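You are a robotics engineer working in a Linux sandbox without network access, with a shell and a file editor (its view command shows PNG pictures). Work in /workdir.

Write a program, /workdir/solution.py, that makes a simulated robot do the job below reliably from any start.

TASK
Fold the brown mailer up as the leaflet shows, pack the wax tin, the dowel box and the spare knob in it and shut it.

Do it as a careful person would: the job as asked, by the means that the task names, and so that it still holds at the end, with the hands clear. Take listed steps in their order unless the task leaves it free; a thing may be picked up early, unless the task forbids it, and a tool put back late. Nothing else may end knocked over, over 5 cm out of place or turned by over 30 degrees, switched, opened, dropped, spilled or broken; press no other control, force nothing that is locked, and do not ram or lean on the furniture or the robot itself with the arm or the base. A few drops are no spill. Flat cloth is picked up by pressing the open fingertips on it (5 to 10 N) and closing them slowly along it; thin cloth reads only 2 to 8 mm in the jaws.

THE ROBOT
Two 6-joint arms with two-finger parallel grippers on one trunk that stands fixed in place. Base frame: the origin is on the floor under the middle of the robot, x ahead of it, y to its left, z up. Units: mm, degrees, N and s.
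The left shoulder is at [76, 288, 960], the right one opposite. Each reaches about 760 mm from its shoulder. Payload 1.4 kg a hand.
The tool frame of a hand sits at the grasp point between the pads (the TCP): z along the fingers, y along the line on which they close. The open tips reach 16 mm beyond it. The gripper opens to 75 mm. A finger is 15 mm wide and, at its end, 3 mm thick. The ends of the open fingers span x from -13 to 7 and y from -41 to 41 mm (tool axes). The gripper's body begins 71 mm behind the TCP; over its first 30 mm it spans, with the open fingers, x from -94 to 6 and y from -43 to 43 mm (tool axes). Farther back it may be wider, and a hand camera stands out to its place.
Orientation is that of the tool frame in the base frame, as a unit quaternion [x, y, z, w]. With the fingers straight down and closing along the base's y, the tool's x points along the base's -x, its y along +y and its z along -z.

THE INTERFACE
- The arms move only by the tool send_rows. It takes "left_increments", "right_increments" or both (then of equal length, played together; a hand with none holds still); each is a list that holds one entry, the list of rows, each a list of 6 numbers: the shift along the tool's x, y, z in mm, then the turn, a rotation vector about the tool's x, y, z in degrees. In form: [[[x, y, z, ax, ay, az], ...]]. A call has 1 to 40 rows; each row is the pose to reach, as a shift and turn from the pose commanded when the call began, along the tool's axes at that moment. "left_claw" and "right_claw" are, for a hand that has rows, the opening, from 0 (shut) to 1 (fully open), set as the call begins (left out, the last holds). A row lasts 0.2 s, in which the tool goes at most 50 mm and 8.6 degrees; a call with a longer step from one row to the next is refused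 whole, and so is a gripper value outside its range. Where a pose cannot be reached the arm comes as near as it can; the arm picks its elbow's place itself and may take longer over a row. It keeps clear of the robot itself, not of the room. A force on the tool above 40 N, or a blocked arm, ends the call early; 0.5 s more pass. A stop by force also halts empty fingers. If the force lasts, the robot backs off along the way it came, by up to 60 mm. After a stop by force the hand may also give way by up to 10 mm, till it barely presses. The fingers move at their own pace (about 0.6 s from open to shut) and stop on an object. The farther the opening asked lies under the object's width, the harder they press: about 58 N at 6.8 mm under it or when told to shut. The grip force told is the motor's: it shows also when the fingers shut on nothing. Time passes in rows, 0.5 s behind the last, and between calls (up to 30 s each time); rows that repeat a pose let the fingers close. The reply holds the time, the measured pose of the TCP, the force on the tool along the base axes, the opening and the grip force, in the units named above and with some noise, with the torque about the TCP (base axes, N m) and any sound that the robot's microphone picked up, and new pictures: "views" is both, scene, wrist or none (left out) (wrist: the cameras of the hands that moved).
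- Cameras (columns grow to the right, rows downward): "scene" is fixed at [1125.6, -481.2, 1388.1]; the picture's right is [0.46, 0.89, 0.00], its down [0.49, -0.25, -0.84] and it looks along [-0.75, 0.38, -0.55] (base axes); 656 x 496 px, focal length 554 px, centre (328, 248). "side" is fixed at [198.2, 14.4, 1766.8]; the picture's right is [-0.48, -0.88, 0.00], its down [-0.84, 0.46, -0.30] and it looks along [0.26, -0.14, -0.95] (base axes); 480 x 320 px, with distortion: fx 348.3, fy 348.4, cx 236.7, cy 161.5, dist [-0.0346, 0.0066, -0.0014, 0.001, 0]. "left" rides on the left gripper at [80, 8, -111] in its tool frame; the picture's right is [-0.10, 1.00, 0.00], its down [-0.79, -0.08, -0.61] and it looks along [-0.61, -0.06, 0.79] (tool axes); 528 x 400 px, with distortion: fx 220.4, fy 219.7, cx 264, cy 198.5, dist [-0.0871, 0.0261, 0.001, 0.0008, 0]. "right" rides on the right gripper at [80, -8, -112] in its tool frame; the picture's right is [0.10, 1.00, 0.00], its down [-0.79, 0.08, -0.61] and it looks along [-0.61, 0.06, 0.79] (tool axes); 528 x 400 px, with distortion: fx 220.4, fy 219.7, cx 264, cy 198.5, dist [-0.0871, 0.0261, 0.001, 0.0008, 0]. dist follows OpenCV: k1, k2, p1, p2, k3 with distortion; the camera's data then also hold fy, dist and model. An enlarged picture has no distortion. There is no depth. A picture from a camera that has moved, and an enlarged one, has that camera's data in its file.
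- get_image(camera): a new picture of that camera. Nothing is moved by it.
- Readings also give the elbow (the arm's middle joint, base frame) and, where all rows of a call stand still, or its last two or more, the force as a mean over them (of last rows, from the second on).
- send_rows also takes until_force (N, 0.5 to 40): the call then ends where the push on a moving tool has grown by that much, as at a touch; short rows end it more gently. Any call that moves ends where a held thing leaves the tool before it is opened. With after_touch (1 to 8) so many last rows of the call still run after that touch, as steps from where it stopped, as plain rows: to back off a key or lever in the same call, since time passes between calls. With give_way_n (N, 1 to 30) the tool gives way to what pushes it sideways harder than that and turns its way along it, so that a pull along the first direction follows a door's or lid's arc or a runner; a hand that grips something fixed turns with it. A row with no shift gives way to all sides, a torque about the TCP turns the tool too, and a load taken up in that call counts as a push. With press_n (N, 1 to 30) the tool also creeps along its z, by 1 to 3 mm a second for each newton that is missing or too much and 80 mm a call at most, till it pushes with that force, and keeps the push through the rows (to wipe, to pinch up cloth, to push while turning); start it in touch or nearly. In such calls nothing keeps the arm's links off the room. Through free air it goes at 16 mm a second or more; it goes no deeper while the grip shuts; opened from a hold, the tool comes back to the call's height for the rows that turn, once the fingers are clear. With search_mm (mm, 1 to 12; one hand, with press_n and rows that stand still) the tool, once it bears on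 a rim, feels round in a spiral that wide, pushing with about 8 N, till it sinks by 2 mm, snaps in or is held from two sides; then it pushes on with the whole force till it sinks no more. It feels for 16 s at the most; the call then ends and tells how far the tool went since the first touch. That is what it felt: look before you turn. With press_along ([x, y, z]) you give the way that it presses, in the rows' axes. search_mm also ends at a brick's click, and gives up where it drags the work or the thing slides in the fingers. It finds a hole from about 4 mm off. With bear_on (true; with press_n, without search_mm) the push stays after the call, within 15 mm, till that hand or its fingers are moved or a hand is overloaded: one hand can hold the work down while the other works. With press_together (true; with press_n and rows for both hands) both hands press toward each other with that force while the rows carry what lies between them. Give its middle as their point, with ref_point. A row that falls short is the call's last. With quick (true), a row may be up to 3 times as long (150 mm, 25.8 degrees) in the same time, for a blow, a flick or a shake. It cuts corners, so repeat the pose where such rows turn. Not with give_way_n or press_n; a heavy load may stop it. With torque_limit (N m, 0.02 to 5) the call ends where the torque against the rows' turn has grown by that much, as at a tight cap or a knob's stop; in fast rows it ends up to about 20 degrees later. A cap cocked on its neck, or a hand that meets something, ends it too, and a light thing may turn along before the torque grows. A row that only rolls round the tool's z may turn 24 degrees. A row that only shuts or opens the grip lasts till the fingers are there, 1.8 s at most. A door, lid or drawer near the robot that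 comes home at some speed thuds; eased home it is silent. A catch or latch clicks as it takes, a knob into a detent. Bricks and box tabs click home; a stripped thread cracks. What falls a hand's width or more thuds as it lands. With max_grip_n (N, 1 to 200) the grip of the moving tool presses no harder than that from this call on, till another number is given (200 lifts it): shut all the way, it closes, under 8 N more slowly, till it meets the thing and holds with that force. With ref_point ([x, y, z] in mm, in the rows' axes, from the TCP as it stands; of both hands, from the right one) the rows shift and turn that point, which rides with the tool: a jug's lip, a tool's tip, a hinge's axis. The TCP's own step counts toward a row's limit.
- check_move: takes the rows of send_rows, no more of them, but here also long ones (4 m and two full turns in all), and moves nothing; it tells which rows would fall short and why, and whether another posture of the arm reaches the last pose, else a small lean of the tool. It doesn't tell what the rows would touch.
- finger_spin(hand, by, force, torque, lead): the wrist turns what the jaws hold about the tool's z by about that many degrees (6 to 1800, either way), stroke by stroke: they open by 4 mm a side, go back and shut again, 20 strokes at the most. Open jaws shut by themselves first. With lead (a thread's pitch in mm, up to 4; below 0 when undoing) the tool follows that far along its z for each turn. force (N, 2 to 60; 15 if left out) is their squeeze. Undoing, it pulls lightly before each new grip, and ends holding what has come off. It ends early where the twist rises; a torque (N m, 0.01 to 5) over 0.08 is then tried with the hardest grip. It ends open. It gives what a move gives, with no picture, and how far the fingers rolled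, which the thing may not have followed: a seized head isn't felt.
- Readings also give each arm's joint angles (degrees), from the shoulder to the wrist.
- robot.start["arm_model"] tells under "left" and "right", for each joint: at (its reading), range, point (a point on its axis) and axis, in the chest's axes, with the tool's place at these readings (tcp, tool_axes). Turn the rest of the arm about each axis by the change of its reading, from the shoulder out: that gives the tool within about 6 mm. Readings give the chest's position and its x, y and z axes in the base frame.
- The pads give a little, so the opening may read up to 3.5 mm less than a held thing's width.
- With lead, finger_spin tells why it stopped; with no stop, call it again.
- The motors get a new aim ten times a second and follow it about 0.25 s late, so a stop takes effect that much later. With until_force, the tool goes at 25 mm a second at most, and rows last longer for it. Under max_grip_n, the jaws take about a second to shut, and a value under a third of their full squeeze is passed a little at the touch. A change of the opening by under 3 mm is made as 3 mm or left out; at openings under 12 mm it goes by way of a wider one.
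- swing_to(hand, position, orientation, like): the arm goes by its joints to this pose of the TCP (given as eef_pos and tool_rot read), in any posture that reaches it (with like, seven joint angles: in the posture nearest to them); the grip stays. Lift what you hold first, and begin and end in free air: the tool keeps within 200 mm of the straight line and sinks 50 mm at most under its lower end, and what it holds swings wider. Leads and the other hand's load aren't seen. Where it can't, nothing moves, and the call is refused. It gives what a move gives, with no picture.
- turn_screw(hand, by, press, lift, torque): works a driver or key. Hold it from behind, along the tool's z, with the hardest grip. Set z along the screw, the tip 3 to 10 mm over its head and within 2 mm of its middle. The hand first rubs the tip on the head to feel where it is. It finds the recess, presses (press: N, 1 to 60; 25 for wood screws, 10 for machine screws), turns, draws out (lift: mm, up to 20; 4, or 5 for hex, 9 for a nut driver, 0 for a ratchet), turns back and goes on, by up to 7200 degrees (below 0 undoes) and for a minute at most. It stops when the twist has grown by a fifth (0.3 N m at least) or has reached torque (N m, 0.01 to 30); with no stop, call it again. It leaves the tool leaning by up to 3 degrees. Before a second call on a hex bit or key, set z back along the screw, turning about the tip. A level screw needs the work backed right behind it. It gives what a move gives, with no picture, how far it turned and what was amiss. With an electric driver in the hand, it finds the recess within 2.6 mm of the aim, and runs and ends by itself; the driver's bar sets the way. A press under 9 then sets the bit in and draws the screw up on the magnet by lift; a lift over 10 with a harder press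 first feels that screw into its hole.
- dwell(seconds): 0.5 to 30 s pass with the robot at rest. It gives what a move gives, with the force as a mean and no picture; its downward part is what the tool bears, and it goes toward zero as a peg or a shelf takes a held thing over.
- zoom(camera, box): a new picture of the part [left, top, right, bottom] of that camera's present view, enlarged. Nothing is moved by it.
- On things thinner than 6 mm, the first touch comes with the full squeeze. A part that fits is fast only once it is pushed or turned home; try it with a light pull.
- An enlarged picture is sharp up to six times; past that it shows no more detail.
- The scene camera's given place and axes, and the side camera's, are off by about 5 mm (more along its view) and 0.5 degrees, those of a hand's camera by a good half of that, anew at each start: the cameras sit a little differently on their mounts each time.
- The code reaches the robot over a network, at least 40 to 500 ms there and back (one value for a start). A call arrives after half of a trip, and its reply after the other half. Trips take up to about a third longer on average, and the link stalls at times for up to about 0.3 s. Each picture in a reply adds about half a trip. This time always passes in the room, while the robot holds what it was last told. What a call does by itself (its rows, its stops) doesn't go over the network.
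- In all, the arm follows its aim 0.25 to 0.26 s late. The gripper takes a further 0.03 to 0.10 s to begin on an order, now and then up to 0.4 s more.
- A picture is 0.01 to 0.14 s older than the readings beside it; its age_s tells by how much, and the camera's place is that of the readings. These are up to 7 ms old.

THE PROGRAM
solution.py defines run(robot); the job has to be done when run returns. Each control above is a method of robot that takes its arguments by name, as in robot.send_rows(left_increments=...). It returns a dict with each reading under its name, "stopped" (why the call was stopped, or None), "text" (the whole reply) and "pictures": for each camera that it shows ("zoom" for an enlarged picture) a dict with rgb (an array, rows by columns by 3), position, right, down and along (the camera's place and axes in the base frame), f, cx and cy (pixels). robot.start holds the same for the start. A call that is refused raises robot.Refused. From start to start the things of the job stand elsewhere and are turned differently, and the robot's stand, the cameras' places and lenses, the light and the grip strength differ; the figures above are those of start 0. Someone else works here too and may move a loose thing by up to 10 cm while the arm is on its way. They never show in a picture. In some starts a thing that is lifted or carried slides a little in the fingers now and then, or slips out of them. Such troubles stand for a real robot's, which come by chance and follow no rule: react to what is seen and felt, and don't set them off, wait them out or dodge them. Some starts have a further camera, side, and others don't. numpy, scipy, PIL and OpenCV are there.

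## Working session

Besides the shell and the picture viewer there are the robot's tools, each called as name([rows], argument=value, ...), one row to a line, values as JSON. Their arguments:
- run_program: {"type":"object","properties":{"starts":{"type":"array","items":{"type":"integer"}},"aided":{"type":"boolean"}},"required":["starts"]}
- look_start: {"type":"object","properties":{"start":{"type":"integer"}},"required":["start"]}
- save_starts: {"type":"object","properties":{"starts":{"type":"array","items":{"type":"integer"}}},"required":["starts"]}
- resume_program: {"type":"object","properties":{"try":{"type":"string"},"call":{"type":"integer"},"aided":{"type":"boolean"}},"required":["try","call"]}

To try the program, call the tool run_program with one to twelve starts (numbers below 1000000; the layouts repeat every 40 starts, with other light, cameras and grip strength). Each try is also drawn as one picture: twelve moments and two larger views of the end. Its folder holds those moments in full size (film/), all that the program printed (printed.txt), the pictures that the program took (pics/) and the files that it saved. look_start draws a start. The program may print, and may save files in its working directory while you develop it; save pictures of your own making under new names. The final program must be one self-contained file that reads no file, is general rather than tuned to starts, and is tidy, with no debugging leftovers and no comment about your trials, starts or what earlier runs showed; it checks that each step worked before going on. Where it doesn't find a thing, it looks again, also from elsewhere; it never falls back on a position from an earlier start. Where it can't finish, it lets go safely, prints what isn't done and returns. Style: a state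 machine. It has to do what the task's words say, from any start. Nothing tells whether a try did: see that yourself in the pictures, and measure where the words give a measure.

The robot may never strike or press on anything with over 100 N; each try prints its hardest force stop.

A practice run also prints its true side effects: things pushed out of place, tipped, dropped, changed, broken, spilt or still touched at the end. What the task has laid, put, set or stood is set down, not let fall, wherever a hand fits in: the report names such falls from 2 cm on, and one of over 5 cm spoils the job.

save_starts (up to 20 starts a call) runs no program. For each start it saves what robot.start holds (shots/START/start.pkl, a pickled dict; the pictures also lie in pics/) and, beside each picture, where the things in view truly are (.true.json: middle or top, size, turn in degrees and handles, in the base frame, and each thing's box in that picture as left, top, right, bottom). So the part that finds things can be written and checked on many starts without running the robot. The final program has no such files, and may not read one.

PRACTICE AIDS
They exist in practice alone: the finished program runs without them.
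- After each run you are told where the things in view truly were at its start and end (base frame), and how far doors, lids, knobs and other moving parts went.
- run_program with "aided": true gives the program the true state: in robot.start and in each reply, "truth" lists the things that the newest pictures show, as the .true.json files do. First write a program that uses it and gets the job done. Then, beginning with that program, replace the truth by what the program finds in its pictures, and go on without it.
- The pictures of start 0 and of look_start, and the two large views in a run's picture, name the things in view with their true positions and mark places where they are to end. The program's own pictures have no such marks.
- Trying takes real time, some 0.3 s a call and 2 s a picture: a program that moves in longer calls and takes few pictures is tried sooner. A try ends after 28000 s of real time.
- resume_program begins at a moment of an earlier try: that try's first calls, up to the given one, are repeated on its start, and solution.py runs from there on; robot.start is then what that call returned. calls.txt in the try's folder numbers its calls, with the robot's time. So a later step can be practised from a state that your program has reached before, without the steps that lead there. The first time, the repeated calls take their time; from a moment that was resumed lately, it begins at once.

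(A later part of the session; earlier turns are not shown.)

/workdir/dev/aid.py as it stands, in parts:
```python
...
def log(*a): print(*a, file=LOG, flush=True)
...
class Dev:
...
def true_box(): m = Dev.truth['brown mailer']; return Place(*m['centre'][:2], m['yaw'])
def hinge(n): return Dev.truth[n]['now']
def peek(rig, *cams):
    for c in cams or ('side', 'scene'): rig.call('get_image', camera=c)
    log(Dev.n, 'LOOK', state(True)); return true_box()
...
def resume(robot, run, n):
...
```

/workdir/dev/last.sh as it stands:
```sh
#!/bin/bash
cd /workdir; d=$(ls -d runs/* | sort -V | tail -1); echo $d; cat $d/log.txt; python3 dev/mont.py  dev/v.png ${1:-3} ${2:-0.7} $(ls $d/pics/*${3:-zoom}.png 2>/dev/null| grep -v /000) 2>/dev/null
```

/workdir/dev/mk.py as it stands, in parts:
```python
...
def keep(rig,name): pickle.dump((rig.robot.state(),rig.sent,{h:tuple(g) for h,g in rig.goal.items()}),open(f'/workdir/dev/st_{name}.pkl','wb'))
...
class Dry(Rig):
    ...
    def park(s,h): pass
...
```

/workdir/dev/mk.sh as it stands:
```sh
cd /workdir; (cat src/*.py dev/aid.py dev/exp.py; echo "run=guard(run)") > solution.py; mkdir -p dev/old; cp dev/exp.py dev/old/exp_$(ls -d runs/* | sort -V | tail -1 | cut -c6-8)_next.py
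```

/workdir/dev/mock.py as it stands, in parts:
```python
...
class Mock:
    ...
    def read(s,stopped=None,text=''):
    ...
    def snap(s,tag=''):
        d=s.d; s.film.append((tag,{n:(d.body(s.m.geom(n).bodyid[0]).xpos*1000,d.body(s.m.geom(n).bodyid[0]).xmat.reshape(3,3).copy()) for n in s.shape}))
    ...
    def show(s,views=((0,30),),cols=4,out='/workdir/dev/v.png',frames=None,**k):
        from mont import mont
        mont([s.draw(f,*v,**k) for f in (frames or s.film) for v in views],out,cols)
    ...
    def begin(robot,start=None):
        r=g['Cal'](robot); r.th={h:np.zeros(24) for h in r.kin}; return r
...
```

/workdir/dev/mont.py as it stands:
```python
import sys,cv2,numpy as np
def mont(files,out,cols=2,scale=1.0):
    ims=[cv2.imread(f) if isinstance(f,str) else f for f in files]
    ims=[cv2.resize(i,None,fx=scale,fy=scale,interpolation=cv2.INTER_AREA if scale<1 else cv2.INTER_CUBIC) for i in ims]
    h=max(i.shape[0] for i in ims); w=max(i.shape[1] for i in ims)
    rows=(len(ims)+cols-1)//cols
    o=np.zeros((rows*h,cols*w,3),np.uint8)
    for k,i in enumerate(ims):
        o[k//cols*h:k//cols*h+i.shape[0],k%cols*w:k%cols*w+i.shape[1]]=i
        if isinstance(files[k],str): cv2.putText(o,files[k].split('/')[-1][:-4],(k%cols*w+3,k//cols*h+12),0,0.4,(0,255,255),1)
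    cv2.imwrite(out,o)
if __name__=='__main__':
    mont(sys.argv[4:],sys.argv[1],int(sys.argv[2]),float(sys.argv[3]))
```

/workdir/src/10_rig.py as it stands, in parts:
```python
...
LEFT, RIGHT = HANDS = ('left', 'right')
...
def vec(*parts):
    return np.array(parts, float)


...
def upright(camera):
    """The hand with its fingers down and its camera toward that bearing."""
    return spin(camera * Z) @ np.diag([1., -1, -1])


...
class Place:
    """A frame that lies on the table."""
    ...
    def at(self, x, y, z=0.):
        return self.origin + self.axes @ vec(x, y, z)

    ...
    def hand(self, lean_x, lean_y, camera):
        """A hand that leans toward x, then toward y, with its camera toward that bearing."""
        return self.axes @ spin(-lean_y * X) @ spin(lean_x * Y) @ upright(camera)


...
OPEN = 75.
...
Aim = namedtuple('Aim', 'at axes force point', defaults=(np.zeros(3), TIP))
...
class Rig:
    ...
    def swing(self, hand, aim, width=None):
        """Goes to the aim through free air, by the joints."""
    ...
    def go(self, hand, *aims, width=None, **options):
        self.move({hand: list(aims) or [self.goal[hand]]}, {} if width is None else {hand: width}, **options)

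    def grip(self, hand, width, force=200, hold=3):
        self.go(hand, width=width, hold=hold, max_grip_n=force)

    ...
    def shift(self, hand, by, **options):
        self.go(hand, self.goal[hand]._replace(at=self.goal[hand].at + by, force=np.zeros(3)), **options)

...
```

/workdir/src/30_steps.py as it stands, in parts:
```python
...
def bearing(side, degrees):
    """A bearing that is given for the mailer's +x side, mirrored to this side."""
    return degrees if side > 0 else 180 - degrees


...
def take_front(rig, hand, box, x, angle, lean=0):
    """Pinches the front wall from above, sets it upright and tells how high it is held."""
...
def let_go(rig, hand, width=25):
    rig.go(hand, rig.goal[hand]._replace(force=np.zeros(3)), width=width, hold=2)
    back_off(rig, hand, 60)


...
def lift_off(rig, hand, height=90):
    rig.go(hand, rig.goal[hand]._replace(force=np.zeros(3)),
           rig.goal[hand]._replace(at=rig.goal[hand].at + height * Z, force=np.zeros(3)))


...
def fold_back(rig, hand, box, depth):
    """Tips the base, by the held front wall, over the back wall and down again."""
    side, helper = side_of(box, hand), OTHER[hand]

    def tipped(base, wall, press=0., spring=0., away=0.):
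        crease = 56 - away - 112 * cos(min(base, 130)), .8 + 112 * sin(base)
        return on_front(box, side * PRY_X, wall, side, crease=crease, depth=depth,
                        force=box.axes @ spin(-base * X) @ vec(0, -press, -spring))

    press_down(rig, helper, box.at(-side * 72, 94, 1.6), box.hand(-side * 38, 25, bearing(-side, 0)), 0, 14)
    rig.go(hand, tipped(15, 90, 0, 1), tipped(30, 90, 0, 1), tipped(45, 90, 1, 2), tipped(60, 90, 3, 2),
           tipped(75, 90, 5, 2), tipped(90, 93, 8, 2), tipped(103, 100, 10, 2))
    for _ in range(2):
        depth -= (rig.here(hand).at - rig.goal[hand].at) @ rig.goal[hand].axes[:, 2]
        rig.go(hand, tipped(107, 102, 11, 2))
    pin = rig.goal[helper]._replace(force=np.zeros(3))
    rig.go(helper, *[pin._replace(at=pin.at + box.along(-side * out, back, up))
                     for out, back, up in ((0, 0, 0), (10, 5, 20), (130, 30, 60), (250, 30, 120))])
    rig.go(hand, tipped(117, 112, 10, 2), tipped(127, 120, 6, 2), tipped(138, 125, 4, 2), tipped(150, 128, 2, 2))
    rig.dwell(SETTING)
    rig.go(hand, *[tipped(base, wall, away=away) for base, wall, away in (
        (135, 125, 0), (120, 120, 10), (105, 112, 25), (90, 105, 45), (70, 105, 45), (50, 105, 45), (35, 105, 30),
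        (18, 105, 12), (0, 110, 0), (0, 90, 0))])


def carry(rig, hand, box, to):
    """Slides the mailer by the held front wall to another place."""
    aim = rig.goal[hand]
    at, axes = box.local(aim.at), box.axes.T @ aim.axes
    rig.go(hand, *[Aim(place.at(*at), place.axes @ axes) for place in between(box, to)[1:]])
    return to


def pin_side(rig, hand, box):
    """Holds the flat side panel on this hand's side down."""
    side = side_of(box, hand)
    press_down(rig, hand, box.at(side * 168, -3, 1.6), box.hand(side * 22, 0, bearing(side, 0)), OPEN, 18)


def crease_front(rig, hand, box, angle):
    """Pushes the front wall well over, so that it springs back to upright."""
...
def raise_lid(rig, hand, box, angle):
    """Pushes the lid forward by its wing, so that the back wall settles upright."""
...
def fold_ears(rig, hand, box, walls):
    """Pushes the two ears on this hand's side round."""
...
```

```bash
cd /workdir; cat dev/mock.py; cat dev/cl.py; cat dev/t9.py
```

```text
"""Local physics mock-up (dev only) with the robot's API."""
import numpy as np, mujoco, pickle, cv2
from scipy.spatial.transform import Rotation as Ro
from scipy.spatial import ConvexHull
_src=open('/workdir/dev/lib0.py').read().replace("LOG=open('log.txt','w')",''); _g={}; exec(_src,_g); Kin,V,rot,unit=_g['Kin'],_g['V'],_g['rot'],_g['unit']
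def arc(cx,cy,r,a0,a1,n=4): return [(cx+r*np.cos(a),cy+r*np.sin(a)) for a in np.radians(np.linspace(a0,a1,n))]
def rect(x0,x1,y0,y1): return [(x0,y0),(x1,y0),(x1,y1),(x0,y1)]
def sym(p): return p+[(-x,y) for x,y in p[::-1]]
PAN={'base':(None,None,None,rect(-95.7,95.7,-56,56),0),
 'front wall':('base',(0,-56),(-1,0),rect(-93.4,93.4,-109.3,-56),187),
 'back wall':('base',(0,56),(1,0),rect(-93.4,93.4,56,110.1),187),
 'lid':('back wall',(0,110.1),(1,0),rect(-87.4,87.4,110.1,219.6),175),
 'tuck flap':('lid',(0,219.6),(1,0),sym([(83.3,219.6)]+arc(61.3,247.2,22,0,90)),167)}
for n,s in (('right',1),('left',-1)):
    f=lambda P: [(s*x,y) for x,y in P]; ax=(0,-s)
    ear=[(93.4,57.7),(143,57.7),(145.5,60.5),(145.5,92),(120,106),(93.4,108.5)]
    PAN[n+' front ear']=('front wall',(s*93.4,-83),ax,f([(x,-y) for x,y in ear]),51)
    PAN[n+' back ear']=('back wall',(s*93.4,83),ax,f(ear),51)
    PAN[n+' lid wing']=('lid',(s*87.4,165),ax,f([(87.4,216),(133.4,200),(133.4,165),(130,152),(122,139),(112,125.5),(100,115.5),(87.4,111)]),104)
    PAN[n+' outer wall']=('base',(s*95.7,0),ax,f(rect(95.7,149.8,-56,56)),112)
    PAN[n+' wall top']=(n+' outer wall',(s*149.8,0),ax,f(rect(149.8,154.6,-54,54)),110)
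    PAN[n+' inner wall']=(n+' wall top',(s*154.6,0),ax,f([(154.6,-53.5),(207.7,-51),(207.7,51),(154.6,53.5)]),107)
def fmt(a,k=1e-3): return ' '.join('%.6g'%(v*k) for v in np.ravel(a))
class Refused(Exception): pass
class Mock:
    Refused=Refused
    def __init__(s,pose=(350,0,-90),edge=200,bend={},items={},lo=-100,hi=178,stiff=.7,mu=.55):
        st=pickle.load(open('/workdir/shots/9/start.pkl','rb')); s.am=st['arm_model']
        s.kin={h:Kin(s.am[h],V(0,0,960)) for h in ('left','right')}
        meshes=[]; s.shape={}
        def mesh(name,pts,rgb,extra=''):
            meshes.append(f'<mesh name="{name}" vertex="{fmt(pts)}"/>'); s.shape[name]=(np.array(pts,float),rgb)
            return f'<geom name="{name}" type="mesh" mesh="{name}" {extra}/>'
        def box(x0,x1,y0,y1,z0,z1): return [(x,y,z) for x in (x0,x1) for y in (y0,y1) for z in (z0,z1)]
        def cyl(a,b,r):
            a,b=np.array(a,float),np.array(b,float); d=unit(b-a); u=unit(np.cross(d,[.3,.5,.8])); v=np.cross(d,u)
            return [c+r*(u*np.cos(t)+v*np.sin(t)) for c in (a,b) for t in np.arange(10)*np.pi/5]
        def panel(n):
            par,o,ax,poly,L=PAN[n]; id=n.replace(' ','_'); area=ConvexHull(poly).volume
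            g=mesh(id,[(x,y,z) for x,y in poly for z in (-.8,.8)],(90,140,190),f'mass="{area*8e-7+1e-4}" friction="{mu}" contype="1" conaffinity="15" solref="0.004 1"')
            j='<freejoint name="box"/>' if par is None else f'<joint name="{id}" pos="{fmt((*o,0))}" axis="{ax[0]} {ax[1]} 0" range="{lo} {hi}" stiffness="{stiff*L*1e-3}" damping="{L*1.5e-5}" frictionloss="{stiff*L*1e-3*.145}" solreffriction="0.002 1" solimpfriction="0.999 0.9999 0.001" armature="2e-5" solreflimit="0.004 1"/>'
            pos=f'pos="{fmt((pose[0],pose[1],740.8))}" euler="0 0 {pose[2]}"' if par is None else ''
            return f'<body name="{id}" {pos}>{j}{g}'+''.join(panel(c) for c in PAN if PAN[c][0]==n)+'</body>'
        arms='';act='';eq=''
        for h,ct,ca in (('left',2,13),('right',4,11)):
            K=s.kin[h]; T=lambda P: np.array(P,float)@K.R.T+K.tcp; c=f'contype="{ct}" conaffinity="{ca}" mass="0" friction="0.7" solref="0.004 1"'; col=(70,70,70) if h=='left' else (100,80,70)
            P=K.pt; W=T([(-44,0,-166)])[0]; x=''
            geo=['',mesh(h+'1',cyl(P[1],P[2],36),(200,200,200),c),mesh(h+'2',cyl(P[2],P[3],34),(200,200,200),c),
                 mesh(h+'3',cyl(P[3]-34*K.ax[3],P[3]+34*K.ax[3],34),col,c)+mesh(h+'3b',cyl(P[4],P[4]-K.ax[5]*0+ (P[3]-P[4])*.5,32),col,c),
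                 mesh(h+'4',cyl(W+K.ax[4]*60,W-K.ax[4]*30,30),col,c),
                 mesh(h+'body',T(box(-94,6,-43,43,-101,-71)),col,c)+mesh(h+'rail',T(box(-80,-10,-43,43,-71,-62)),col,c)+mesh(h+'cyl',T(cyl((-44,0,-101),(-44,0,-170),29)),col,c)
                 +mesh(h+'stalk',T(box(-20,80,-6,6,-128,-116)),col,c)+mesh(h+'cam',T(box(74,104,-20,20,-136,-104)),col,c)]
            for sg,fn in ((1,'a'),(-1,'b')):
                def sec(z,x0,t): return [(x,sg*y,z) for x in (x0,6) for y in (0,t)]
                cf=c.replace('solref="0.004 1"','solref="0.006 1"')
                geo[5]+=f'<body gravcomp="1"><inertial pos="{fmt(K.tcp)}" mass="0.05" diaginertia="1e-4 1e-4 1e-4"/><joint name="{h}{fn}" type="slide" axis="{fmt(sg*K.R[:,1],1)}" range="0 0.0375" damping="20" armature="0.1"/>'\
                  +mesh(h+fn+'0',T(sec(16,-6,2.5)+sec(-15,-33,7)),col,cf)+mesh(h+fn+'1',T(sec(-15,-33,7)+sec(-42,-62,17)+sec(-60,-62,22)),col,cf.replace('0.7','0.5'))+'</body>'
            for k in range(6):
                m=(.5,1.2,1,.4,.3,.6)[k]; cm=(P[0],(P[1]+P[2])/2,(P[2]+P[3])/2,P[3],P[4],T([(-44,0,-100)])[0])[k]
                x+=f'<body gravcomp="1"><inertial pos="{fmt(cm)}" mass="{m}" diaginertia="0.002 0.002 0.002"/><joint name="{h}{k}" pos="{fmt(P[k])}" axis="{fmt(K.ax[k],1)}" armature="{.05 if k<3 else .003}" damping="{(30,30,25,.7,.7,.5)[k]}" frictionloss="{.4 if k<3 else .02}"/>'+geo[k]
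                act+=f'<position name="{h}{k}" joint="{h}{k}" kp="{_g["KP"][k]}"/>'
            arms+=x+'</body>'*6
            act+=f'<position name="{h}g" joint="{h}a" kp="34000" forcelimited="true" forcerange="-116 116"/>'; eq+=f'<joint joint1="{h}a" joint2="{h}b" solref="0.003 1"/>'
        it=''
        for n,(x,y,yaw) in items.items():
            pts={'wax tin':cyl((0,0,-10),(0,0,10),26),'dowel box':box(-30,30,-19,19,-10,10),'spare knob':cyl((0,0,-11),(0,0,11),17)}[n]
            it+=f'<body name="{n}" pos="{fmt((x,y,751.5))}" euler="0 0 {yaw}"><freejoint/>'+mesh(n,pts,(80,200,80),'mass="0.03" friction="0.5" contype="1" conaffinity="15"')+'</body>'
        beam=mesh('beam',box(-80,166,-435,435,800,861),(40,40,40),'contype="8" conaffinity="0"')
        card=panel('base')
        xml=f'''<mujoco><option timestep="0.001" integrator="implicitfast" cone="elliptic" impratio="10"><flag multiccd="enable"/></option><default><geom solimp="0.95 0.99 0.001"/></default><asset>{"".join(meshes)}</asset><worldbody>
        <geom name="table" type="box" pos="{fmt((edge+500,0,715))}" size="0.5 0.8 0.025" friction="{mu}" contype="8" conaffinity="0" solref="0.004 1"/>{beam}{card}{arms}{it}</worldbody><actuator>{act}</actuator><equality>{eq}</equality></mujoco>'''
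        m=s.m=mujoco.MjModel.from_xml_string(xml); d=s.d=mujoco.MjData(m); s.edge=edge; s.items=list(items)
        s.hn=[n for n in PAN if n!='base']; s.hq=np.array([m.joint(n.replace(' ','_')).qposadr[0] for n in s.hn]); s.peak=np.zeros((3,len(s.hn)))
        for n,a in bend.items(): i=s.hn.index(n); d.qpos[s.hq[i]]=np.radians(a); s.peak[0,i]=(a-8.3)/.55+24; s.peak[2,i]=a-8.3
        s.jq={h:np.array([m.joint(h+str(k)).qposadr[0] for k in range(6)]) for h in s.kin}; s.ac={h:np.array([m.actuator(h+str(k)).id for k in range(6)]) for h in s.kin}
        s.cmd={};s.aim={};s.claw={};s.gw={}
        for h,y in (('left',480),('right',-480)):
            p,R=V(260,y,914),np.diag([-1.,1,-1]); q=s.kin[h].ik(p,R)[0]; s.cmd[h]=(p,R); s.aim[h]=q
            d.qpos[s.jq[h]]=d.ctrl[s.ac[h]]=q-s.kin[h].at; s.claw[h]=s.gw[h]=.0375
            for f in 'ab': d.qpos[m.joint(h+f).qposadr[0]]=.0375
        s.warn=set(); s.film=[]; s.run(.3); s.start=s.read(); s.start['arm_model']=s.am; s.every=None
    def q(s,h): return s.d.qpos[s.jq[h]]+s.kin[h].at
    def wrench(s,h):
        J=s.kin[h].fk(s.q(h))[2].copy(); J[:3]/=1000
        return np.linalg.solve(J.T,s.d.qfrc_constraint[[s.m.joint(h+str(k)).dofadr[0] for k in range(6)]])
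    def run(s,T,to={}):
        m,d=s.m,s.d; n=int(round(T/.005)); a0={h:s.aim[h].copy() for h in to}
        for i in range(n):
            for h in to: d.ctrl[s.ac[h]]=a0[h]+(to[h]-a0[h])*(i+1)/n-s.kin[h].at
            for h in s.kin:
                s.gw[h]+=np.clip(s.claw[h]-s.gw[h],-.0003,.0003); d.ctrl[m.actuator(h+'g').id]=s.gw[h]
            a=np.degrees(d.qpos[s.hq]); s.peak[0]=np.maximum(s.peak[0],a); s.peak[1]+=(1-s.peak[1])*.001*(a>s.peak[0]-4)*(a>30); E=np.maximum(24,(.45-.07*s.peak[1])*s.peak[0]+13.2-1.6*s.peak[1])
            s.peak[2]=np.clip(s.peak[2],a-E,a+27+.2*np.abs(s.peak[2])); m.qpos_spring[s.hq]=np.radians(s.peak[2])
            mujoco.mj_step(m,d,5)
        s.aim.update(to)
            a,b=sorted((m.geom(c.geom1).name,m.geom(c.geom2).name))
            rob=[x for x in (a,b) if x.startswith(('left','right')) and '_' not in x]
            if rob and not(len(rob)==1 and rob[0][-2:] in('a0','b0','a1','b1')): s.warn.add(a+'|'+b)
        if not hasattr(s,'pairs'):
            gl=lambda h:[m.geom(n).id for n in s.shape if n.startswith(h) and '_' not in n and n[len(h):]!='1']
            s.pairs=[(a,b) for a in gl('left') for b in gl('right')]+[(a,m.geom('beam').id) for a in gl('left')+gl('right')]; s.near=(99,'')
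        for a,b in s.pairs:
            if np.linalg.norm(d.geom_xpos[a]-d.geom_xpos[b])<m.geom_rbound[a]+m.geom_rbound[b]+.025:
                g=1000*mujoco.mj_geomDistance(m,d,a,b,.025,None)
                if g<24 and g!=0: s.near=min(s.near,(g,m.geom(a).name+'|'+m.geom(b).name))
        if getattr(s,'every',None) and d.time-s.tl>=s.every: s.snap('%.1f'%d.time); s.tl=d.time
    def read(s,stopped=None,text=''):
        d=s.d; r=dict(stopped=stopped,text=text,clock=d.time,pictures={}); r['chest position']=[0,0,960]
        for h,K in s.kin.items():
            q=s.q(h); p,R=K.fk(q)[:2]; w=s.wrench(h)
            r.update({h+'_eef_pos':list(p),h+'_tool_rot':list(Ro.from_matrix(R).as_quat()),h+'_force':list(w[:3]),h+'_moment':list(w[3:]),h+'_joint angles':list(np.degrees(np.insert(q,2,0))),
              h+'_gripper_width':round(2000*d.qpos[s.m.joint(h+'a').qposadr[0]],1),h+'_grip_force':round(-d.actuator_force[s.m.actuator(h+'g').id]/2,1)})
        b=d.body('base'); R=b.xmat.reshape(3,3)
        r['truth']=[dict(name='brown mailer',centre=list(b.xpos*1000),yaw=np.degrees(np.arctan2(R[1,0],R[0,0])),tilt=np.degrees(np.arccos(min(1,R[2,2]))),R=R.copy())]+[dict(name='brown mailer '+n,now=np.degrees(d.qpos[i])) for n,i in zip(s.hn,s.hq)]
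        for n in s.items: b=d.body(n); r['truth'].append(dict(name=n,centre=list(b.xpos*1000),yaw=np.degrees(np.arctan2(b.xmat[3],b.xmat[0]))))
        if s.warn: r['text']+='\ntouch '+' '.join(sorted(s.warn)); s.warn=set()
        if s.near[0]<24: r['text']+='\nnear %.0f %s'%s.near; s.near=(99,'')
        return r
    def send_rows(s,**k):
        hs=[h for h in s.kin if h+'_increments' in k]; c0=dict(s.cmd); text=''
        for h in hs:
            if k.get(h+'_claw') is not None: s.claw[h]=k[h+'_claw']*.0375
            if 'max_grip_n' in k: s.m.actuator_forcerange[s.m.actuator(h+'g').id]=(-2*min(58,k['max_grip_n']),116)
        for i in range(len(k[hs[0]+'_increments'][0])):
            to={}
            for h in hs:
                row=np.array(k[h+'_increments'][0][i]); p,R=c0[h]; P=(p+R@row[:3],R@Ro.from_rotvec(row[3:],degrees=True).as_matrix())
                if np.linalg.norm(P[0]-s.cmd[h][0])>50.01 or np.degrees(Ro.from_matrix(P[1].T@s.cmd[h][1]).magnitude())>8.61: raise Refused('row steps too far')
                q,mg=s.kin[h].ik(*P,s.aim[h])
                if mg<0: return s.read(None,f'{h} hand out of reach {np.degrees(q).round()} {mg:.0f}')
                to[h]=q; s.cmd[h]=P
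            s.run(.2,to)
            for h in hs:
                if np.linalg.norm(s.wrench(h)[:3])>40:
                    for g in hs: s.cmd[g]=s.kin[g].fk(s.q(g))[:2]
                    s.run(.5,{g:s.q(g) for g in hs}); return s.read('force')
        s.run(.4); return s.read()
    def swing_to(s,hand,position,orientation,like=None):
        P=(np.array(position),Ro.from_quat(orientation).as_matrix()); q,mg=s.kin[hand].ik(*P)
        if mg<0: raise Refused(f'no way {np.degrees(q).round()}')
        q0=s.aim[hand].copy()
        for i in range(6): s.run(.2,{hand:q0+(q-q0)*(i+1)/6})
        s.cmd[hand]=P; s.run(.4); return s.read()
    def dwell(s,seconds): s.run(min(seconds,8)); return s.read()
    def get_image(s,camera): return s.read()
    def state(s): return pickle.dumps((s.d.qpos.copy(),s.d.ctrl.copy(),s.peak,s.cmd,s.aim,s.claw,s.gw,s.m.actuator_forcerange.copy()))
    def restore(s,b):
        s.d.qpos[:],s.d.ctrl[:],s.peak,s.cmd,s.aim,s.claw,s.gw,s.m.actuator_forcerange[:]=pickle.loads(b); s.d.qvel[:]=0; s.run(.05); s.start=dict(s.read(),arm_model=s.am)
    def snap(s,tag=''):
        d=s.d; s.film.append((tag,{n:(d.body(s.m.geom(n).bodyid[0]).xpos*1000,d.body(s.m.geom(n).bodyid[0]).xmat.reshape(3,3).copy()) for n in s.shape}))
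    def draw(s,fr,az,el,W=420,H=330,scale=.95):
        tag,poses=fr; c,B=poses['base']; yaw=np.degrees(np.arctan2(B[1,0],B[0,0])); Rz=rot([0,0,1],yaw+az)
        right=Rz@V(1,0,0); fw=Rz@rot([1,0,0],-el)@V(0,1,0); up=np.cross(right,fw); c=V(c[0],c[1],815)
        img=np.full((H,W,3),235,np.uint8); zb=np.full((H,W),1e9,np.float32); L=unit(-fw+up*.6+right*.3)
        if not hasattr(s,'hull'): s.hull={n:ConvexHull(p) for n,(p,_) in s.shape.items()}
        for n,(pts,col) in s.shape.items():
            if n=='beam' or n[-1] in '12' and n[-2] not in 'ab': continue
            hd=[h for h in ('left','right') if n.startswith(h) and '_' not in n]
            if hd and np.linalg.norm((poses[hd[0]+'body'][1]@s.shape[hd[0]+'body'][0].mean(0)+poses[hd[0]+'body'][0]-c)[:2])>370: continue
            p,R=poses[n]; P=pts@R.T+p-c; uv=np.c_[W/2+P@right*scale,H/2-P@up*scale]; z=P@fw; hu=s.hull[n]
            for t,e in zip(hu.simplices,hu.equations):
                N=R@e[:3]
                if N@fw>-1e-3: continue
                x0,y0=np.maximum(np.floor(uv[t].min(0)),0).astype(int); x1,y1=np.minimum(np.ceil(uv[t].max(0))+1,(W,H)).astype(int)
                if x1<=x0 or y1<=y0: continue
                mk=np.zeros((y1-y0,x1-x0),np.uint8); cv2.fillConvexPoly(mk,np.round((uv[t]-(x0,y0))*16).astype(np.int32),1,shift=4)
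                gx,gy=np.meshgrid(np.arange(x0,x1),np.arange(y0,y1))
                zz=np.clip(z[t[0]]-((gx-uv[t[0],0])*(N@right)-(gy-uv[t[0],1])*(N@up))/scale/(N@fw),z[t].min(),z[t].max())
                ok=(mk>0)&(zz<zb[y0:y1,x0:x1]); zb[y0:y1,x0:x1][ok]=zz[ok]
                k=(.55+.6*max(0,N@L))*(1 if n not in [x.replace(' ','_') for x in PAN] else 1-.1*(list(s.shape).index(n)%3))
                img[y0:y1,x0:x1][ok]=np.clip(np.array(col)*k,0,255)
        g=np.minimum(zb,2000); edge=(np.abs(cv2.Laplacian(g,cv2.CV_32F))>6); img[edge]=img[edge]//2
        cv2.putText(img,str(tag),(3,12),0,.45,(0,0,200),1); return img
    def show(s,views=((0,30),),cols=4,out='/workdir/dev/v.png',frames=None,**k):
        from mont import mont
        mont([s.draw(f,*v,**k) for f in (frames or s.film) for v in views],out,cols)
def lib(robot):
    import sys
    g={}; exec(_src.replace('file=LOG,','')+open('/workdir/dev/lib1.py').read(),g)
    g['Cal'].save=lambda s:None; g['Cal'].zoom=lambda s,*a:None
    def begin(robot,start=None):
        r=g['Cal'](robot); r.th={h:np.zeros(24) for h in r.kin}; return r
    g['begin']=begin; return g
"""clearance search in the mock: best hand orientation for a tip position"""
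from mk import *
import mujoco, itertools
def setup(rig,**ang):
    r=rig.robot
    for n,a in ang.items(): r.d.qpos[r.m.joint(n).qposadr[0]]=np.radians(a)
def put(rig,hand,aim,width):
    r=rig.robot; q,mg=rig.arms[hand].inverse(aim.at-aim.axes@aim.point,aim.axes)
    r.d.qpos[r.jq[hand]]=q-r.kin[hand].at
    for f in 'ab': r.d.qpos[r.m.joint(hand+f).qposadr[0]]=width/2000
    mujoco.mj_kinematics(r.m,r.d); return mg
def clear(rig,hand,aim,width=0,ignore=(),tips=(),cap=40):
    """ignore: panels that no part minds; tips: panels that the finger ends may touch"""
    r=rig.robot; m,d=r.m,r.d; mg=put(rig,hand,aim,width)
    if mg<0: return -99,'reach',mg
    mine=[n for n in r.shape if n.startswith(hand) and '_' not in n and n!=hand+'1']
    rest=[n for n in r.shape if n not in mine and n!=hand+'1' and n not in ignore]+['table']; best=(cap,'')
    for a in mine:
        ia=m.geom(a).id
        for b in rest:
            if a[-2:] in('a0','b0') and (b in tips or b=='table'): continue
            ib=m.geom(b).id
            if b=='table': g=(r.shape[a][0]@d.body(m.geom(a).bodyid[0]).xmat.reshape(3,3).T)[:,2].min()+d.body(m.geom(a).bodyid[0]).xpos[2]*1000-740
            elif np.linalg.norm(d.geom_xpos[ia]-d.geom_xpos[ib])>m.geom_rbound[ia]+m.geom_rbound[ib]+cap/1000: continue
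            else: g=1000*mujoco.mj_geomDistance(m,d,ia,ib,cap/1000,None)
            if a[-2:] in('a1','b1') and b in tips: continue
            best=min(best,(g,a[len(hand):]+'|'+b))
    return *best,mg
def search(rig,hand,box,at,lx,ly,cam,top=3,**k):
    side=side_of(box,hand); out=[]
    for p in itertools.product(lx,ly,cam):
        g,who,mg=clear(rig,hand,Aim(box.at(side*at[0],*at[1:]),box.hand(side*p[0],p[1],bearing(side,p[2]))),**k)
        out.append((min(g,2.5*mg),p,g,who,mg))
    out.sort(key=lambda o:-o[0]); return ' ; '.join('%s %.0f %s m%.0f'%o[1:] for o in out[:top])
from cl import *
rig=load('walls',edge=160); box=peek(rig); lift_off(rig,RIGHT); rig.park(RIGHT); box=peek(rig)
for a in (-25,-10,5,20,35,50,65,90,120,145):
    setup(rig,left_back_ear=a,back_wall=84,lid=2,left_lid_wing=5); w=84; z=14
    at=vec(93.4,56+z*cos(w),0)+42*(cos(a)*X-sin(a)*Y)+6*(sin(a)*X+cos(a)*Y)+z*Z
    print(a,at.round(),search(rig,LEFT,box,at,range(10,70,10),range(-50,11,10),range(-135,31,15),top=4,cap=26,tips=('left_back_ear','left_outer_wall','left_wall_top','left_inner_wall','base')))
    print('     ',[(p,'%.0f %s m%.0f'%clear(rig,LEFT,Aim(box.at(-at[0],*at[1:]),box.hand(-p[0],p[1],bearing(-1,p[2]))),tips=('left_back_ear','left_outer_wall','base'))) for p in ((58,0,-90),(55,-15,-105),(45,-30,-120),(30,-40,-105))])
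```

View /workdir/start0/pics/000_scene.png

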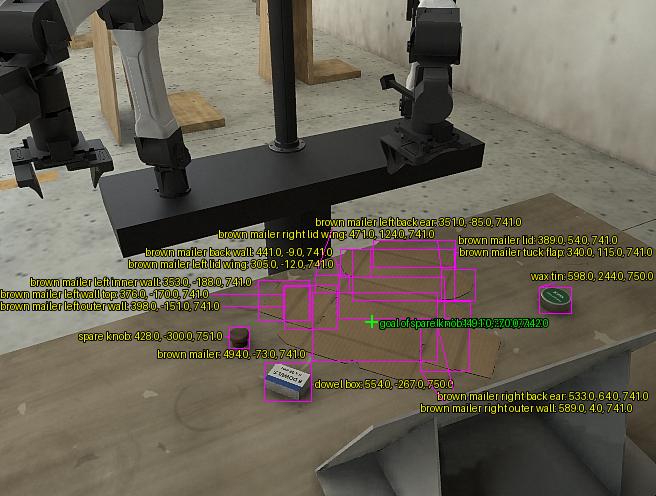

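```bash
cd /workdir; python3 - <<'E'
import re
p='src/30_steps.py'; s=open(p).read()
s=s.replace("""                     for out, back, up in ((0, 0, 0), (10, 5, 20), (130, 30, 60), (250, 30, 120))])
""","""                     for out, back, up in ((0, 0, 0), (10, 5, 20), (130, 30, 60), (250, 30, 120))])
    rig.park(helper)
""")
s=s.replace("box.hand(side * 22, 0, bearing(side, 0)), OPEN, 18)","box.hand(side * 35, 0, bearing(side, 0)), OPEN, 18)")
open(p,'w').write(s)
E
cat > dev/m1.py <<'E'
from mk import *
robot=Mock((400,110,100),edge=160,bend={'front wall':65}); rig=begin(robot); box=true_box(); Dev.quiet=True
try:
    depth=take_front(rig,LEFT,box,30,65); box=carry(rig,LEFT,box,Place(420,110,100))
    fold_back(rig,LEFT,box,depth); peek(rig); 
    box=carry(rig,LEFT,box,Place(365,170,-105)); let_go(rig,LEFT,50); rig.park(LEFT); box=peek(rig)
    take_front(rig,LEFT,box,-30,hinge('front wall')); box=carry(rig,LEFT,box,Place(370,0,-90)); let_go(rig,LEFT,50); box=peek(rig)
    pin_side(rig,RIGHT,box); crease_front(rig,LEFT,box,hinge('front wall')); box=peek(rig); keep(rig,'walls')
    fold_ears(rig,LEFT,box,{-1:hinge('front wall'),1:hinge('back wall')}); lift_off(rig,RIGHT); box=peek(rig); pin_side(rig,LEFT,box)
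    fold_ears(rig,RIGHT,box,{-1:hinge('front wall'),1:hinge('back wall')}); box=peek(rig); raise_lid(rig,RIGHT,box,hinge('back wall')); lift_off(rig,LEFT); box=peek(rig); keep(rig,'ears'); log(robot.d.time)
finally: robot.snap(); robot.show(((60,20),(0,60)),4,frames=robot.film[-8:])
E
cd dev; time python3 m1.py 2>&1 | cut -c1-220 | tail -60
```

```text
   text  touch left_outer_wall|rightbody
   text  touch left_outer_wall|rightbody
   text  near 16 leftbody|beam
17 LOOK 419,110,743,99 fw=87 bw=72 lid=-4
23 LOOK 379,163,740,-105 fw=42 bw=75 lid=-3
32 LOOK 390,2,740,-89 fw=42 bw=76 lid=-3
   text  near 7 leftbody|beam
40 LOOK 398,3,740,-92 fw=85 bw=75 lid=-3 rfe=-8 rwt=-2 riw=2 lfe=-8
49 LOOK 399,3,740,-92 fw=79 bw=76 lid=-3 rfe=-7 rwt=-2 riw=2 lfe=77 lbe=77
59 LOOK 399,2,741,-92 fw=78 bw=77 lid=-3 rfe=78 rbe=77 rwt=-2 riw=2 lfe=77 lbe=77 liw=2
65 LOOK 399,2,740,-92 fw=78 bw=86 lid=11 rfe=78 rbe=77 rlw=6 rwt=-2 lfe=77 lbe=76 liw=2
145.70000000033164
real	0m26.275s
user	0m26.032s
sys	0m0.083s
```

```bash
cd /workdir; cat > dev/exp.py <<'E'
def move_item(rig,hand,at,to,cam,z=3):
    ax=upright(cam); at=vec(at[0],at[1],740+z); to=vec(to[0],to[1],740+z)
    rig.swing(hand,Aim(at+80*Z,ax),OPEN); rig.go(hand,Aim(at,ax)); rig.grip(hand,0,12,hold=5)
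    rig.go(hand,Aim(at+80*Z,ax),Aim(to+80*Z,ax),Aim(to+8*Z,ax),Aim(to,ax)); rig.go(hand,width=OPEN,hold=2,max_grip_n=200); rig.shift(hand,80*Z)
def run(robot):
    rig=resume(robot,'036_start9',134); Dev.side=False; Dev.quiet=False
    box=peek(rig); log(rig.reading['clock'])
    move_item(rig,RIGHT,Dev.truth['spare knob']['centre'],(380,-450),-150); rig.park(RIGHT)
    Dev.side='scene'
    depth=take_front(rig,LEFT,box,30,hinge('front wall')); box=carry(rig,LEFT,box,Place(420,110,100))
    fold_back(rig,LEFT,box,depth); peek(rig); 
    box=carry(rig,LEFT,box,Place(365,170,-105)); let_go(rig,LEFT,50); rig.park(LEFT); box=peek(rig)
    take_front(rig,LEFT,box,-30,hinge('front wall')); box=carry(rig,LEFT,box,Place(370,0,-90)); let_go(rig,LEFT,50); box=peek(rig)
    pin_side(rig,RIGHT,box); crease_front(rig,LEFT,box,hinge('front wall')); box=peek(rig); log(rig.reading['clock'])
    fold_ears(rig,LEFT,box,{-1:hinge('front wall'),1:hinge('back wall')}); lift_off(rig,RIGHT); box=peek(rig); pin_side(rig,LEFT,box)
    fold_ears(rig,RIGHT,box,{-1:hinge('front wall'),1:hinge('back wall')}); box=peek(rig); raise_lid(rig,RIGHT,box,hinge('back wall')); lift_off(rig,LEFT); box=peek(rig); log(rig.reading['clock'])
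E
sh dev/mk.sh
```

```text
(no output)
```

resume_program(try="036_start9", call=134, aided=true)

```text
start 9: the program ran to its end; ended at 318 s after 84 calls; force stops 1, the hardest at 43 N; side effects: care box right inner is still touched; care box left front ear is still touched; picture: runs/041_start9/film.png
truly, at the start (base frame, mm): brown mailer middle [321.0, 111.0, 741.0], turned -61.0 degrees; wax tin middle [451.0, 451.0, 750.0], turned 166.0 degrees; brown mailer inside top [325.0, 113.0, 742.0], turned -61.0 degrees; dowel box middle [268.0, -310.0, 750.0], turned -151.0 degrees; spare knob middle [451.0, -114.0, 751.0], turned 59.0 degrees; brown mailer left back ear middle [336.0, 254.0, 741.0], turned to 0.0 degrees (shut 90.0, open 0.0); brown mailer back wall middle [394.0, 151.0, 741.0], turned to -0.0 degrees (shut 90.0, open 0.0); brown mailer left outer wall middle [263.0, 219.0, 741.0], turned to -0.0 degrees (shut 90.0, open 0.0); brown mailer left wall top middle [249.0, 245.0, 741.0], turned to 0.0 degrees (shut 90.0, open 0.0); brown mailer left lid wing middle [416.0, 285.0, 741.0], turned to 0.0 degrees (shut 90.0, open 0.0); brown mailer right front ear middle [306.0, -31.0, 741.0], turned to -0.0 degrees (shut 90.0, open 0.0); brown mailer left inner wall middle [235.0, 270.0, 741.0], turned to 0.0 degrees (shut 90.0, open 0.0); brown mailer lid middle [466.0, 190.0, 741.0], turned to -0.0 degrees (shut 90.0, open 0.0); brown mailer right inner wall middle [408.0, -48.0, 741.0], turned to 0.0 degrees (shut 90.0, open 0.0); brown mailer left front ear middle [193.0, 176.0, 741.0], turned to -0.0 degrees (shut 90.0, open 0.0); brown mailer right wall top middle [394.0, -23.0, 741.0], turned to 0.0 degrees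 (shut 90.0, open 0.0)
truly, at the end (base frame, mm): brown mailer middle [387.0, 4.0, 741.0], turned -91.0 degrees; wax tin middle [451.0, 451.0, 750.0], turned 166.0 degrees; brown mailer inside top [391.0, 4.0, 742.0], turned -91.0 degrees; dowel box middle [268.0, -310.0, 750.0], turned -151.0 degrees; brown mailer right inner wall middle [384.0, -177.0, 741.0], turned to 0.4 degrees (shut 90.0, open 0.0); brown mailer left front ear middle [351.0, 116.0, 766.0], turned to 44.3 degrees (shut 90.0, open 0.0); brown mailer right wall top middle [385.0, -148.0, 741.0], turned to -0.4 degrees (shut 90.0, open 0.0); brown mailer left outer wall middle [389.0, 127.0, 741.0], turned to -0.2 degrees (shut 90.0, open 0.0); brown mailer left wall top middle [390.0, 157.0, 741.0], turned to 1.0 degrees (shut 90.0, open 0.0); brown mailer right outer wall middle [385.0, -119.0, 741.0], turned to 0.1 degrees (shut 90.0, open 0.0); brown mailer left inner wall middle [390.0, 185.0, 742.0], turned to 0.4 degrees (shut 90.0, open 0.0); brown mailer right front ear middle [328.0, -113.0, 767.0], turned to -5.4 degrees (shut 90.0, open 0.0); brown mailer right back ear middle [450.0, -115.0, 765.0], turned to 1.4 degrees (shut 90.0, open 0.0); brown mailer left back ear middle [432.0, 103.0, 773.0], turned to 75.0 degrees (shut 90.0, open 0.0); brown mailer front wall middle [332.0, 5.0, 768.0], turned to 92.8 degrees (shut 90.0, open 0.0); brown mailer right lid wing middle [482.0, -105.0, 844.0], turned to -1.3 degrees (shut 90.0, open 0.0)
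truly, parts that move: brown mailer left back ear turns from 90 (shut) to 0 (open) degrees: 0 at the start, -0.9 to 145.4 on the way, 75 at the end; brown mailer back wall turns from 90 (shut) to 0 (open) degrees: -0 at the start, -0 to 143.6 on the way, 64.6 at the end; brown mailer left outer wall turns from 90 (shut) to 0 (open) degrees: -0 at the start, -0.7 to 1.2 on the way, -0.2 at the end; brown mailer left wall top turns from 90 (shut) to 0 (open) degrees: 0 at the start, 0 to 1 on the way, 1 at the end; brown mailer left lid wing turns from 90 (shut) to 0 (open) degrees: 0 at the start, 0 to 105.7 on the way, 63.1 at the end; brown mailer right front ear turns from 90 (shut) to 0 (open) degrees: -0 at the start, -18 to -0 on the way, -5.4 at the end; brown mailer left inner wall turns from 90 (shut) to 0 (open) degrees: 0 at the start, 0 to 0.4 on the way, 0.4 at the end; brown mailer lid turns from 90 (shut) to 0 (open) degrees: -0 at the start, -0.3 to 11.9 on the way, -0.3 at the end
```

```bash
cd /workdir; sh dev/last.sh | cut -c1-200
```

```text
runs/041_start9
136 LOOK 345,103,741,94 fw=65
179.1
138 move_item.go r w75 e[ 1 -1  1] F[0 1 1] 345,103,741,94
139 move_item.grip r w33 e[ 1 -1 -1] F[-1  0 -1] 345,103,741,94
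140 move_item.go r w33 e[ 0 -1  3] F[-1  0  0] 345,103,741,94
141 move_item.go r w75 e[0 0 3] F[1 0 0] 345,103,741,94
142 move_item.shift r w75 e[ 0 -1  0] F[ 0  1 -1] 345,103,741,94
145 run.take_front l w55 e[ 0 -1 -1] F[-2  1  0] 345,103,741,94
147 run.take_front l w55 e[ 1 -1  1] F[ 1 -1  0] 345,103,741,94
149 run.take_front l w2 e[-3  1  1] F[-2  2  2] 349,104,741,94 fw=77
151 run.take_front l w2 e[2 0 1] F[ 0 -1 11] 348,104,741,94 fw=91
153 carry.go l w2 e[-4  1  1] F[-3  0  0] 414,110,741,99 fw=89
155 fold_back.press_down r w0 e[ 0 -1 -2] F[-1 -1  0] 415,110,741,100
157 fold_back.press_down r w0 e[-1 -4 -3] F[-4 -5 25] 418,112,741,99
159 fold_back.go l w2 e[-2  2  0] F[ 0  2 12] 351,101,796,99 bw=102 fw=-2
161 fold_back.go l w2 e[3 3 1] F[ 0  3 12] 350,101,796,99 fw=0
163 fold_back.go l w2 e[3 3 1] F[ 0  4 10] 350,101,796,99
165 fold_back.go r w0 e[1 0 1] F[-1  1  0] 349,101,795,99 bw=104 fw=-2
168 fold_back.go l w2 e[2 2 2] F[-3  1  4] 346,97,776,99 bw=143 lid=12 fw=-26 rbe=-2 row=-2
171 fold_back.go l w2 e[0 2 2] F[-2  1  1] 420,109,742,99 bw=69 lid=0 fw=90 rbe=1 row=1
173 LOOK 420,109,742,99 bw=69 fw=90
175 carry.go l w2 e[-4 -1  1] F[0 2 4] 361,168,741,-106
177 run.let_go l w50 e[-1  0  0] F[1 0 0] 376,165,741,-105 fw=46
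179 run.let_go l w50 e[-1  0 -2] F[ 1  0 -1] 376,165,741,-105 bw=71 fw=42
182 LOOK 376,165,741,-105 bw=71 fw=42
184 run.take_front l w56 e[ 0 -1  0] F[ 0  0 -1] 376,165,741,-105
186 run.take_front l w56 e[0 0 0] F[0 0 0] 376,165,741,-105
188 run.take_front l w2 e[10 -4  6] F[-3  0  8] 380,164,741,-105 fw=63
190 run.take_front l w2 e[ 2 -1  2] F[-3 -3 15] 380,164,741,-105 fw=89
192 carry.go l w2 e[2 3 1] F[0 2 2] 373,5,741,-90
194 run.let_go l w50 e[3 1 0] F[0 1 0] 386,4,741,-91 fw=45
196 run.let_go l w50 e[ 2  0 -1] F[ 1 -1 -2] 386,4,741,-91 fw=42
198 LOOK 386,4,741,-91 bw=72 fw=42
200 pin_side.press_down r w75 e[-1 -1 -1] F[-2  0  0] 386,4,741,-91
202 pin_side.press_down r w74 e[-4 -3  1] F[-5 -1 27] 386,4,741,-91
205 crease_fro.go l w0 e[3 0 2] F[-8  2  9] 386,4,741,-91 rfe=-5 lfe=-6 fw=145
208 crease_fro.go l w0 e[ 0  0 -1] F[ 1 -1 -1] 387,4,741,-91 fw=88
210 LOOK 387,4,741,-91 bw=72 rfe=-5 lfe=-5 fw=88
295.5
213 fold_ears.go l w0 e[-1  2 -1] F[-2  2  1] 387,4,741,-91 lbe=145 bw=65 llw=106
215 fold_ears.go l w0 e[-1  1 -2] F[ 0 -1 -2] 387,4,741,-91 lbe=75 llw=63
   text stopped in row 20 (left hand): the force on the tool passed its limit at 43 N (the readings are from after the stop); the commanded pose is now the measured one
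218 fold_ears.go l w0 e[0 0 0] F[0 2 1] 387,4,741,-91 lfe=44 fw=93
g:634 run:652 fold_ears:536 go:282 move:255 play:598 play:279  Trouble('a move fell short')
```

```bash
cd /workdir; ls runs/041_start9/pics | tr '\n' ' '; tail -8 runs/041_start9/calls.txt | cut -c1-200; ls runs/041_start9/film
```

```text
162_scene.json 162_scene.png 163_side.json 163_side.png 164_scene.json 164_scene.png 174_scene.json 174_scene.png 176_scene.json 176_scene.png 178_scene.json 178_scene.png 180_scene.json 180_scene.png 182_scene.json 182_scene.png 184_scene.json 184_scene.png 186_scene.json 186_scene.png 188_scene.json 188_scene.png 190_scene.json 190_scene.png 192_scene.json 192_scene.png 194_scene.json 194_scene.png 197_scene.json 197_scene.png 201_scene.json 201_scene.png 202_side.json 202_side.png 203_scene.json 203_scene.png 205_scene.json 205_scene.png 207_scene.json 207_scene.png 209_scene.json 209_scene.png 211_side.json 211_side.png 212_scene.json 212_scene.png 214_scene.json 214_scene.png 216_scene.json 216_scene.png 218_scene.json 218_scene.png 220_scene.json 220_scene.png 222_scene.json 222_scene.png 224_scene.json 224_scene.png 226_scene.json 226_scene.png 227_side.json 227_side.png 228_scene.json 228_scene.png 230_scene.json 230_scene.png 232_scene.json 232_scene.png 235_scene.json 235_scene.png 238_scene.json 238_scene.png 239_side.json 239_side.png 240_scene.json 240_scene.png 243_scene.json 243_scene.png 245_scene.json 245_scene.png 248_scene.json 248_scene.png 211 300.6 s send_rows
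212 306.6 s send_rows
213 306.8 s get_image
214 309.4 s send_rows
215 309.5 s get_image
216 313.6 s send_rows
217 318.1 s send_rows
218 318.2 s get_image
00_179s.png
01_200s.png
02_206s.png
03_217s.png
04_222s.png
05_243s.png
06_252s.png
07_263s.png
08_270s.png
09_278s.png
10_296s.png
11_318s.png
```

View /workdir/runs/041_start9/film.png

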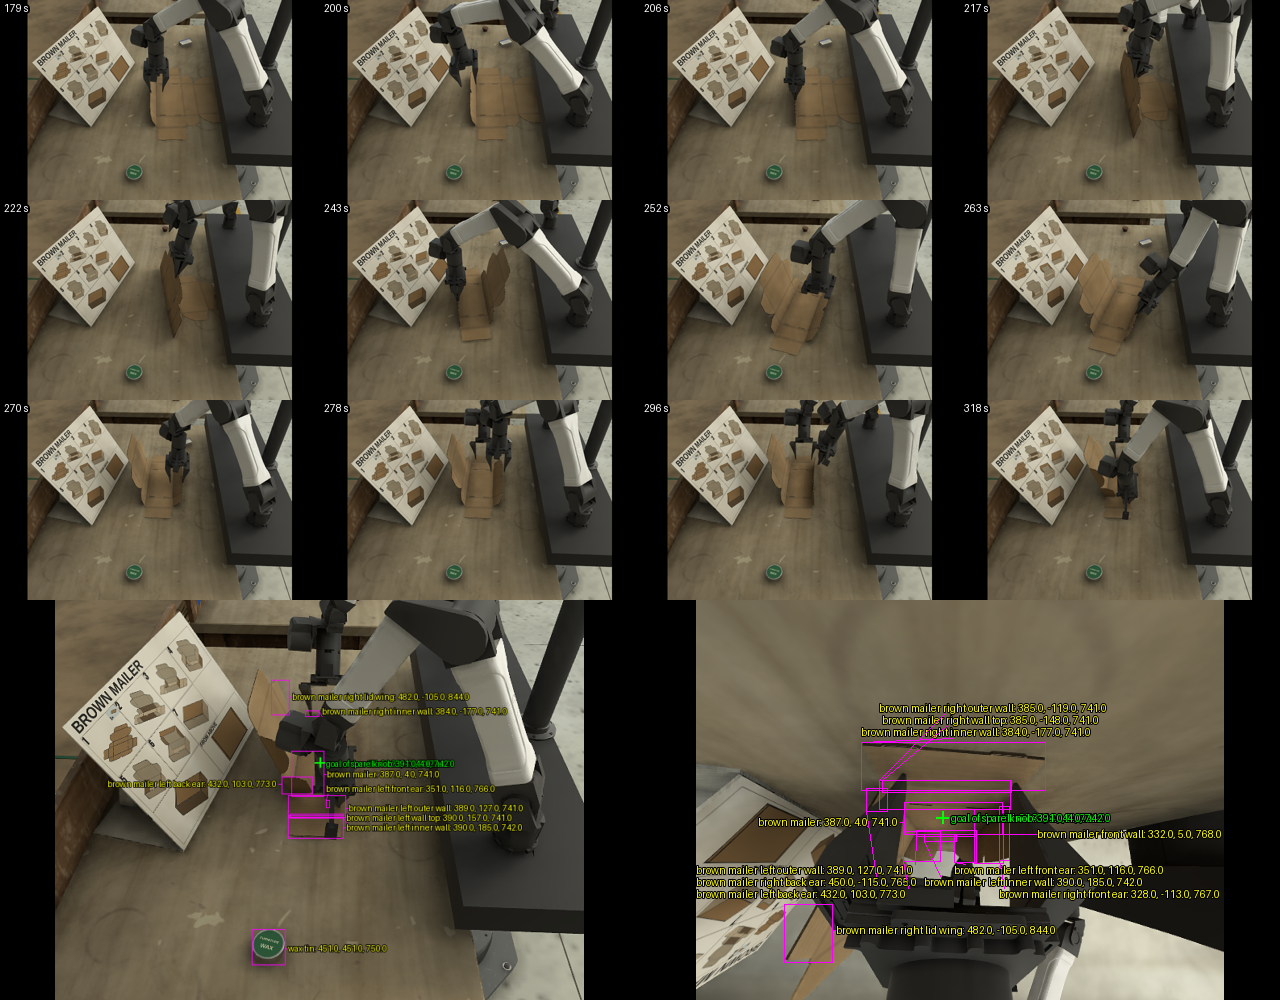

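```bash
cd /workdir; python3 - <<'E'
import cv2,numpy as np
d='runs/041_start9/'
ims=[cv2.imread(d+'pics/%s_scene.png'%n) for n in (240,243,245,248)]
print(ims[0].shape)
ims=[cv2.resize(i[100:420,150:550],None,fx=1.6,fy=1.6,interpolation=cv2.INTER_CUBIC) for i in ims]
cv2.imwrite('dev/v.png',np.vstack([np.hstack(ims[:2]),np.hstack(ims[2:])]))
E
```

```text
(496, 656, 3)
```

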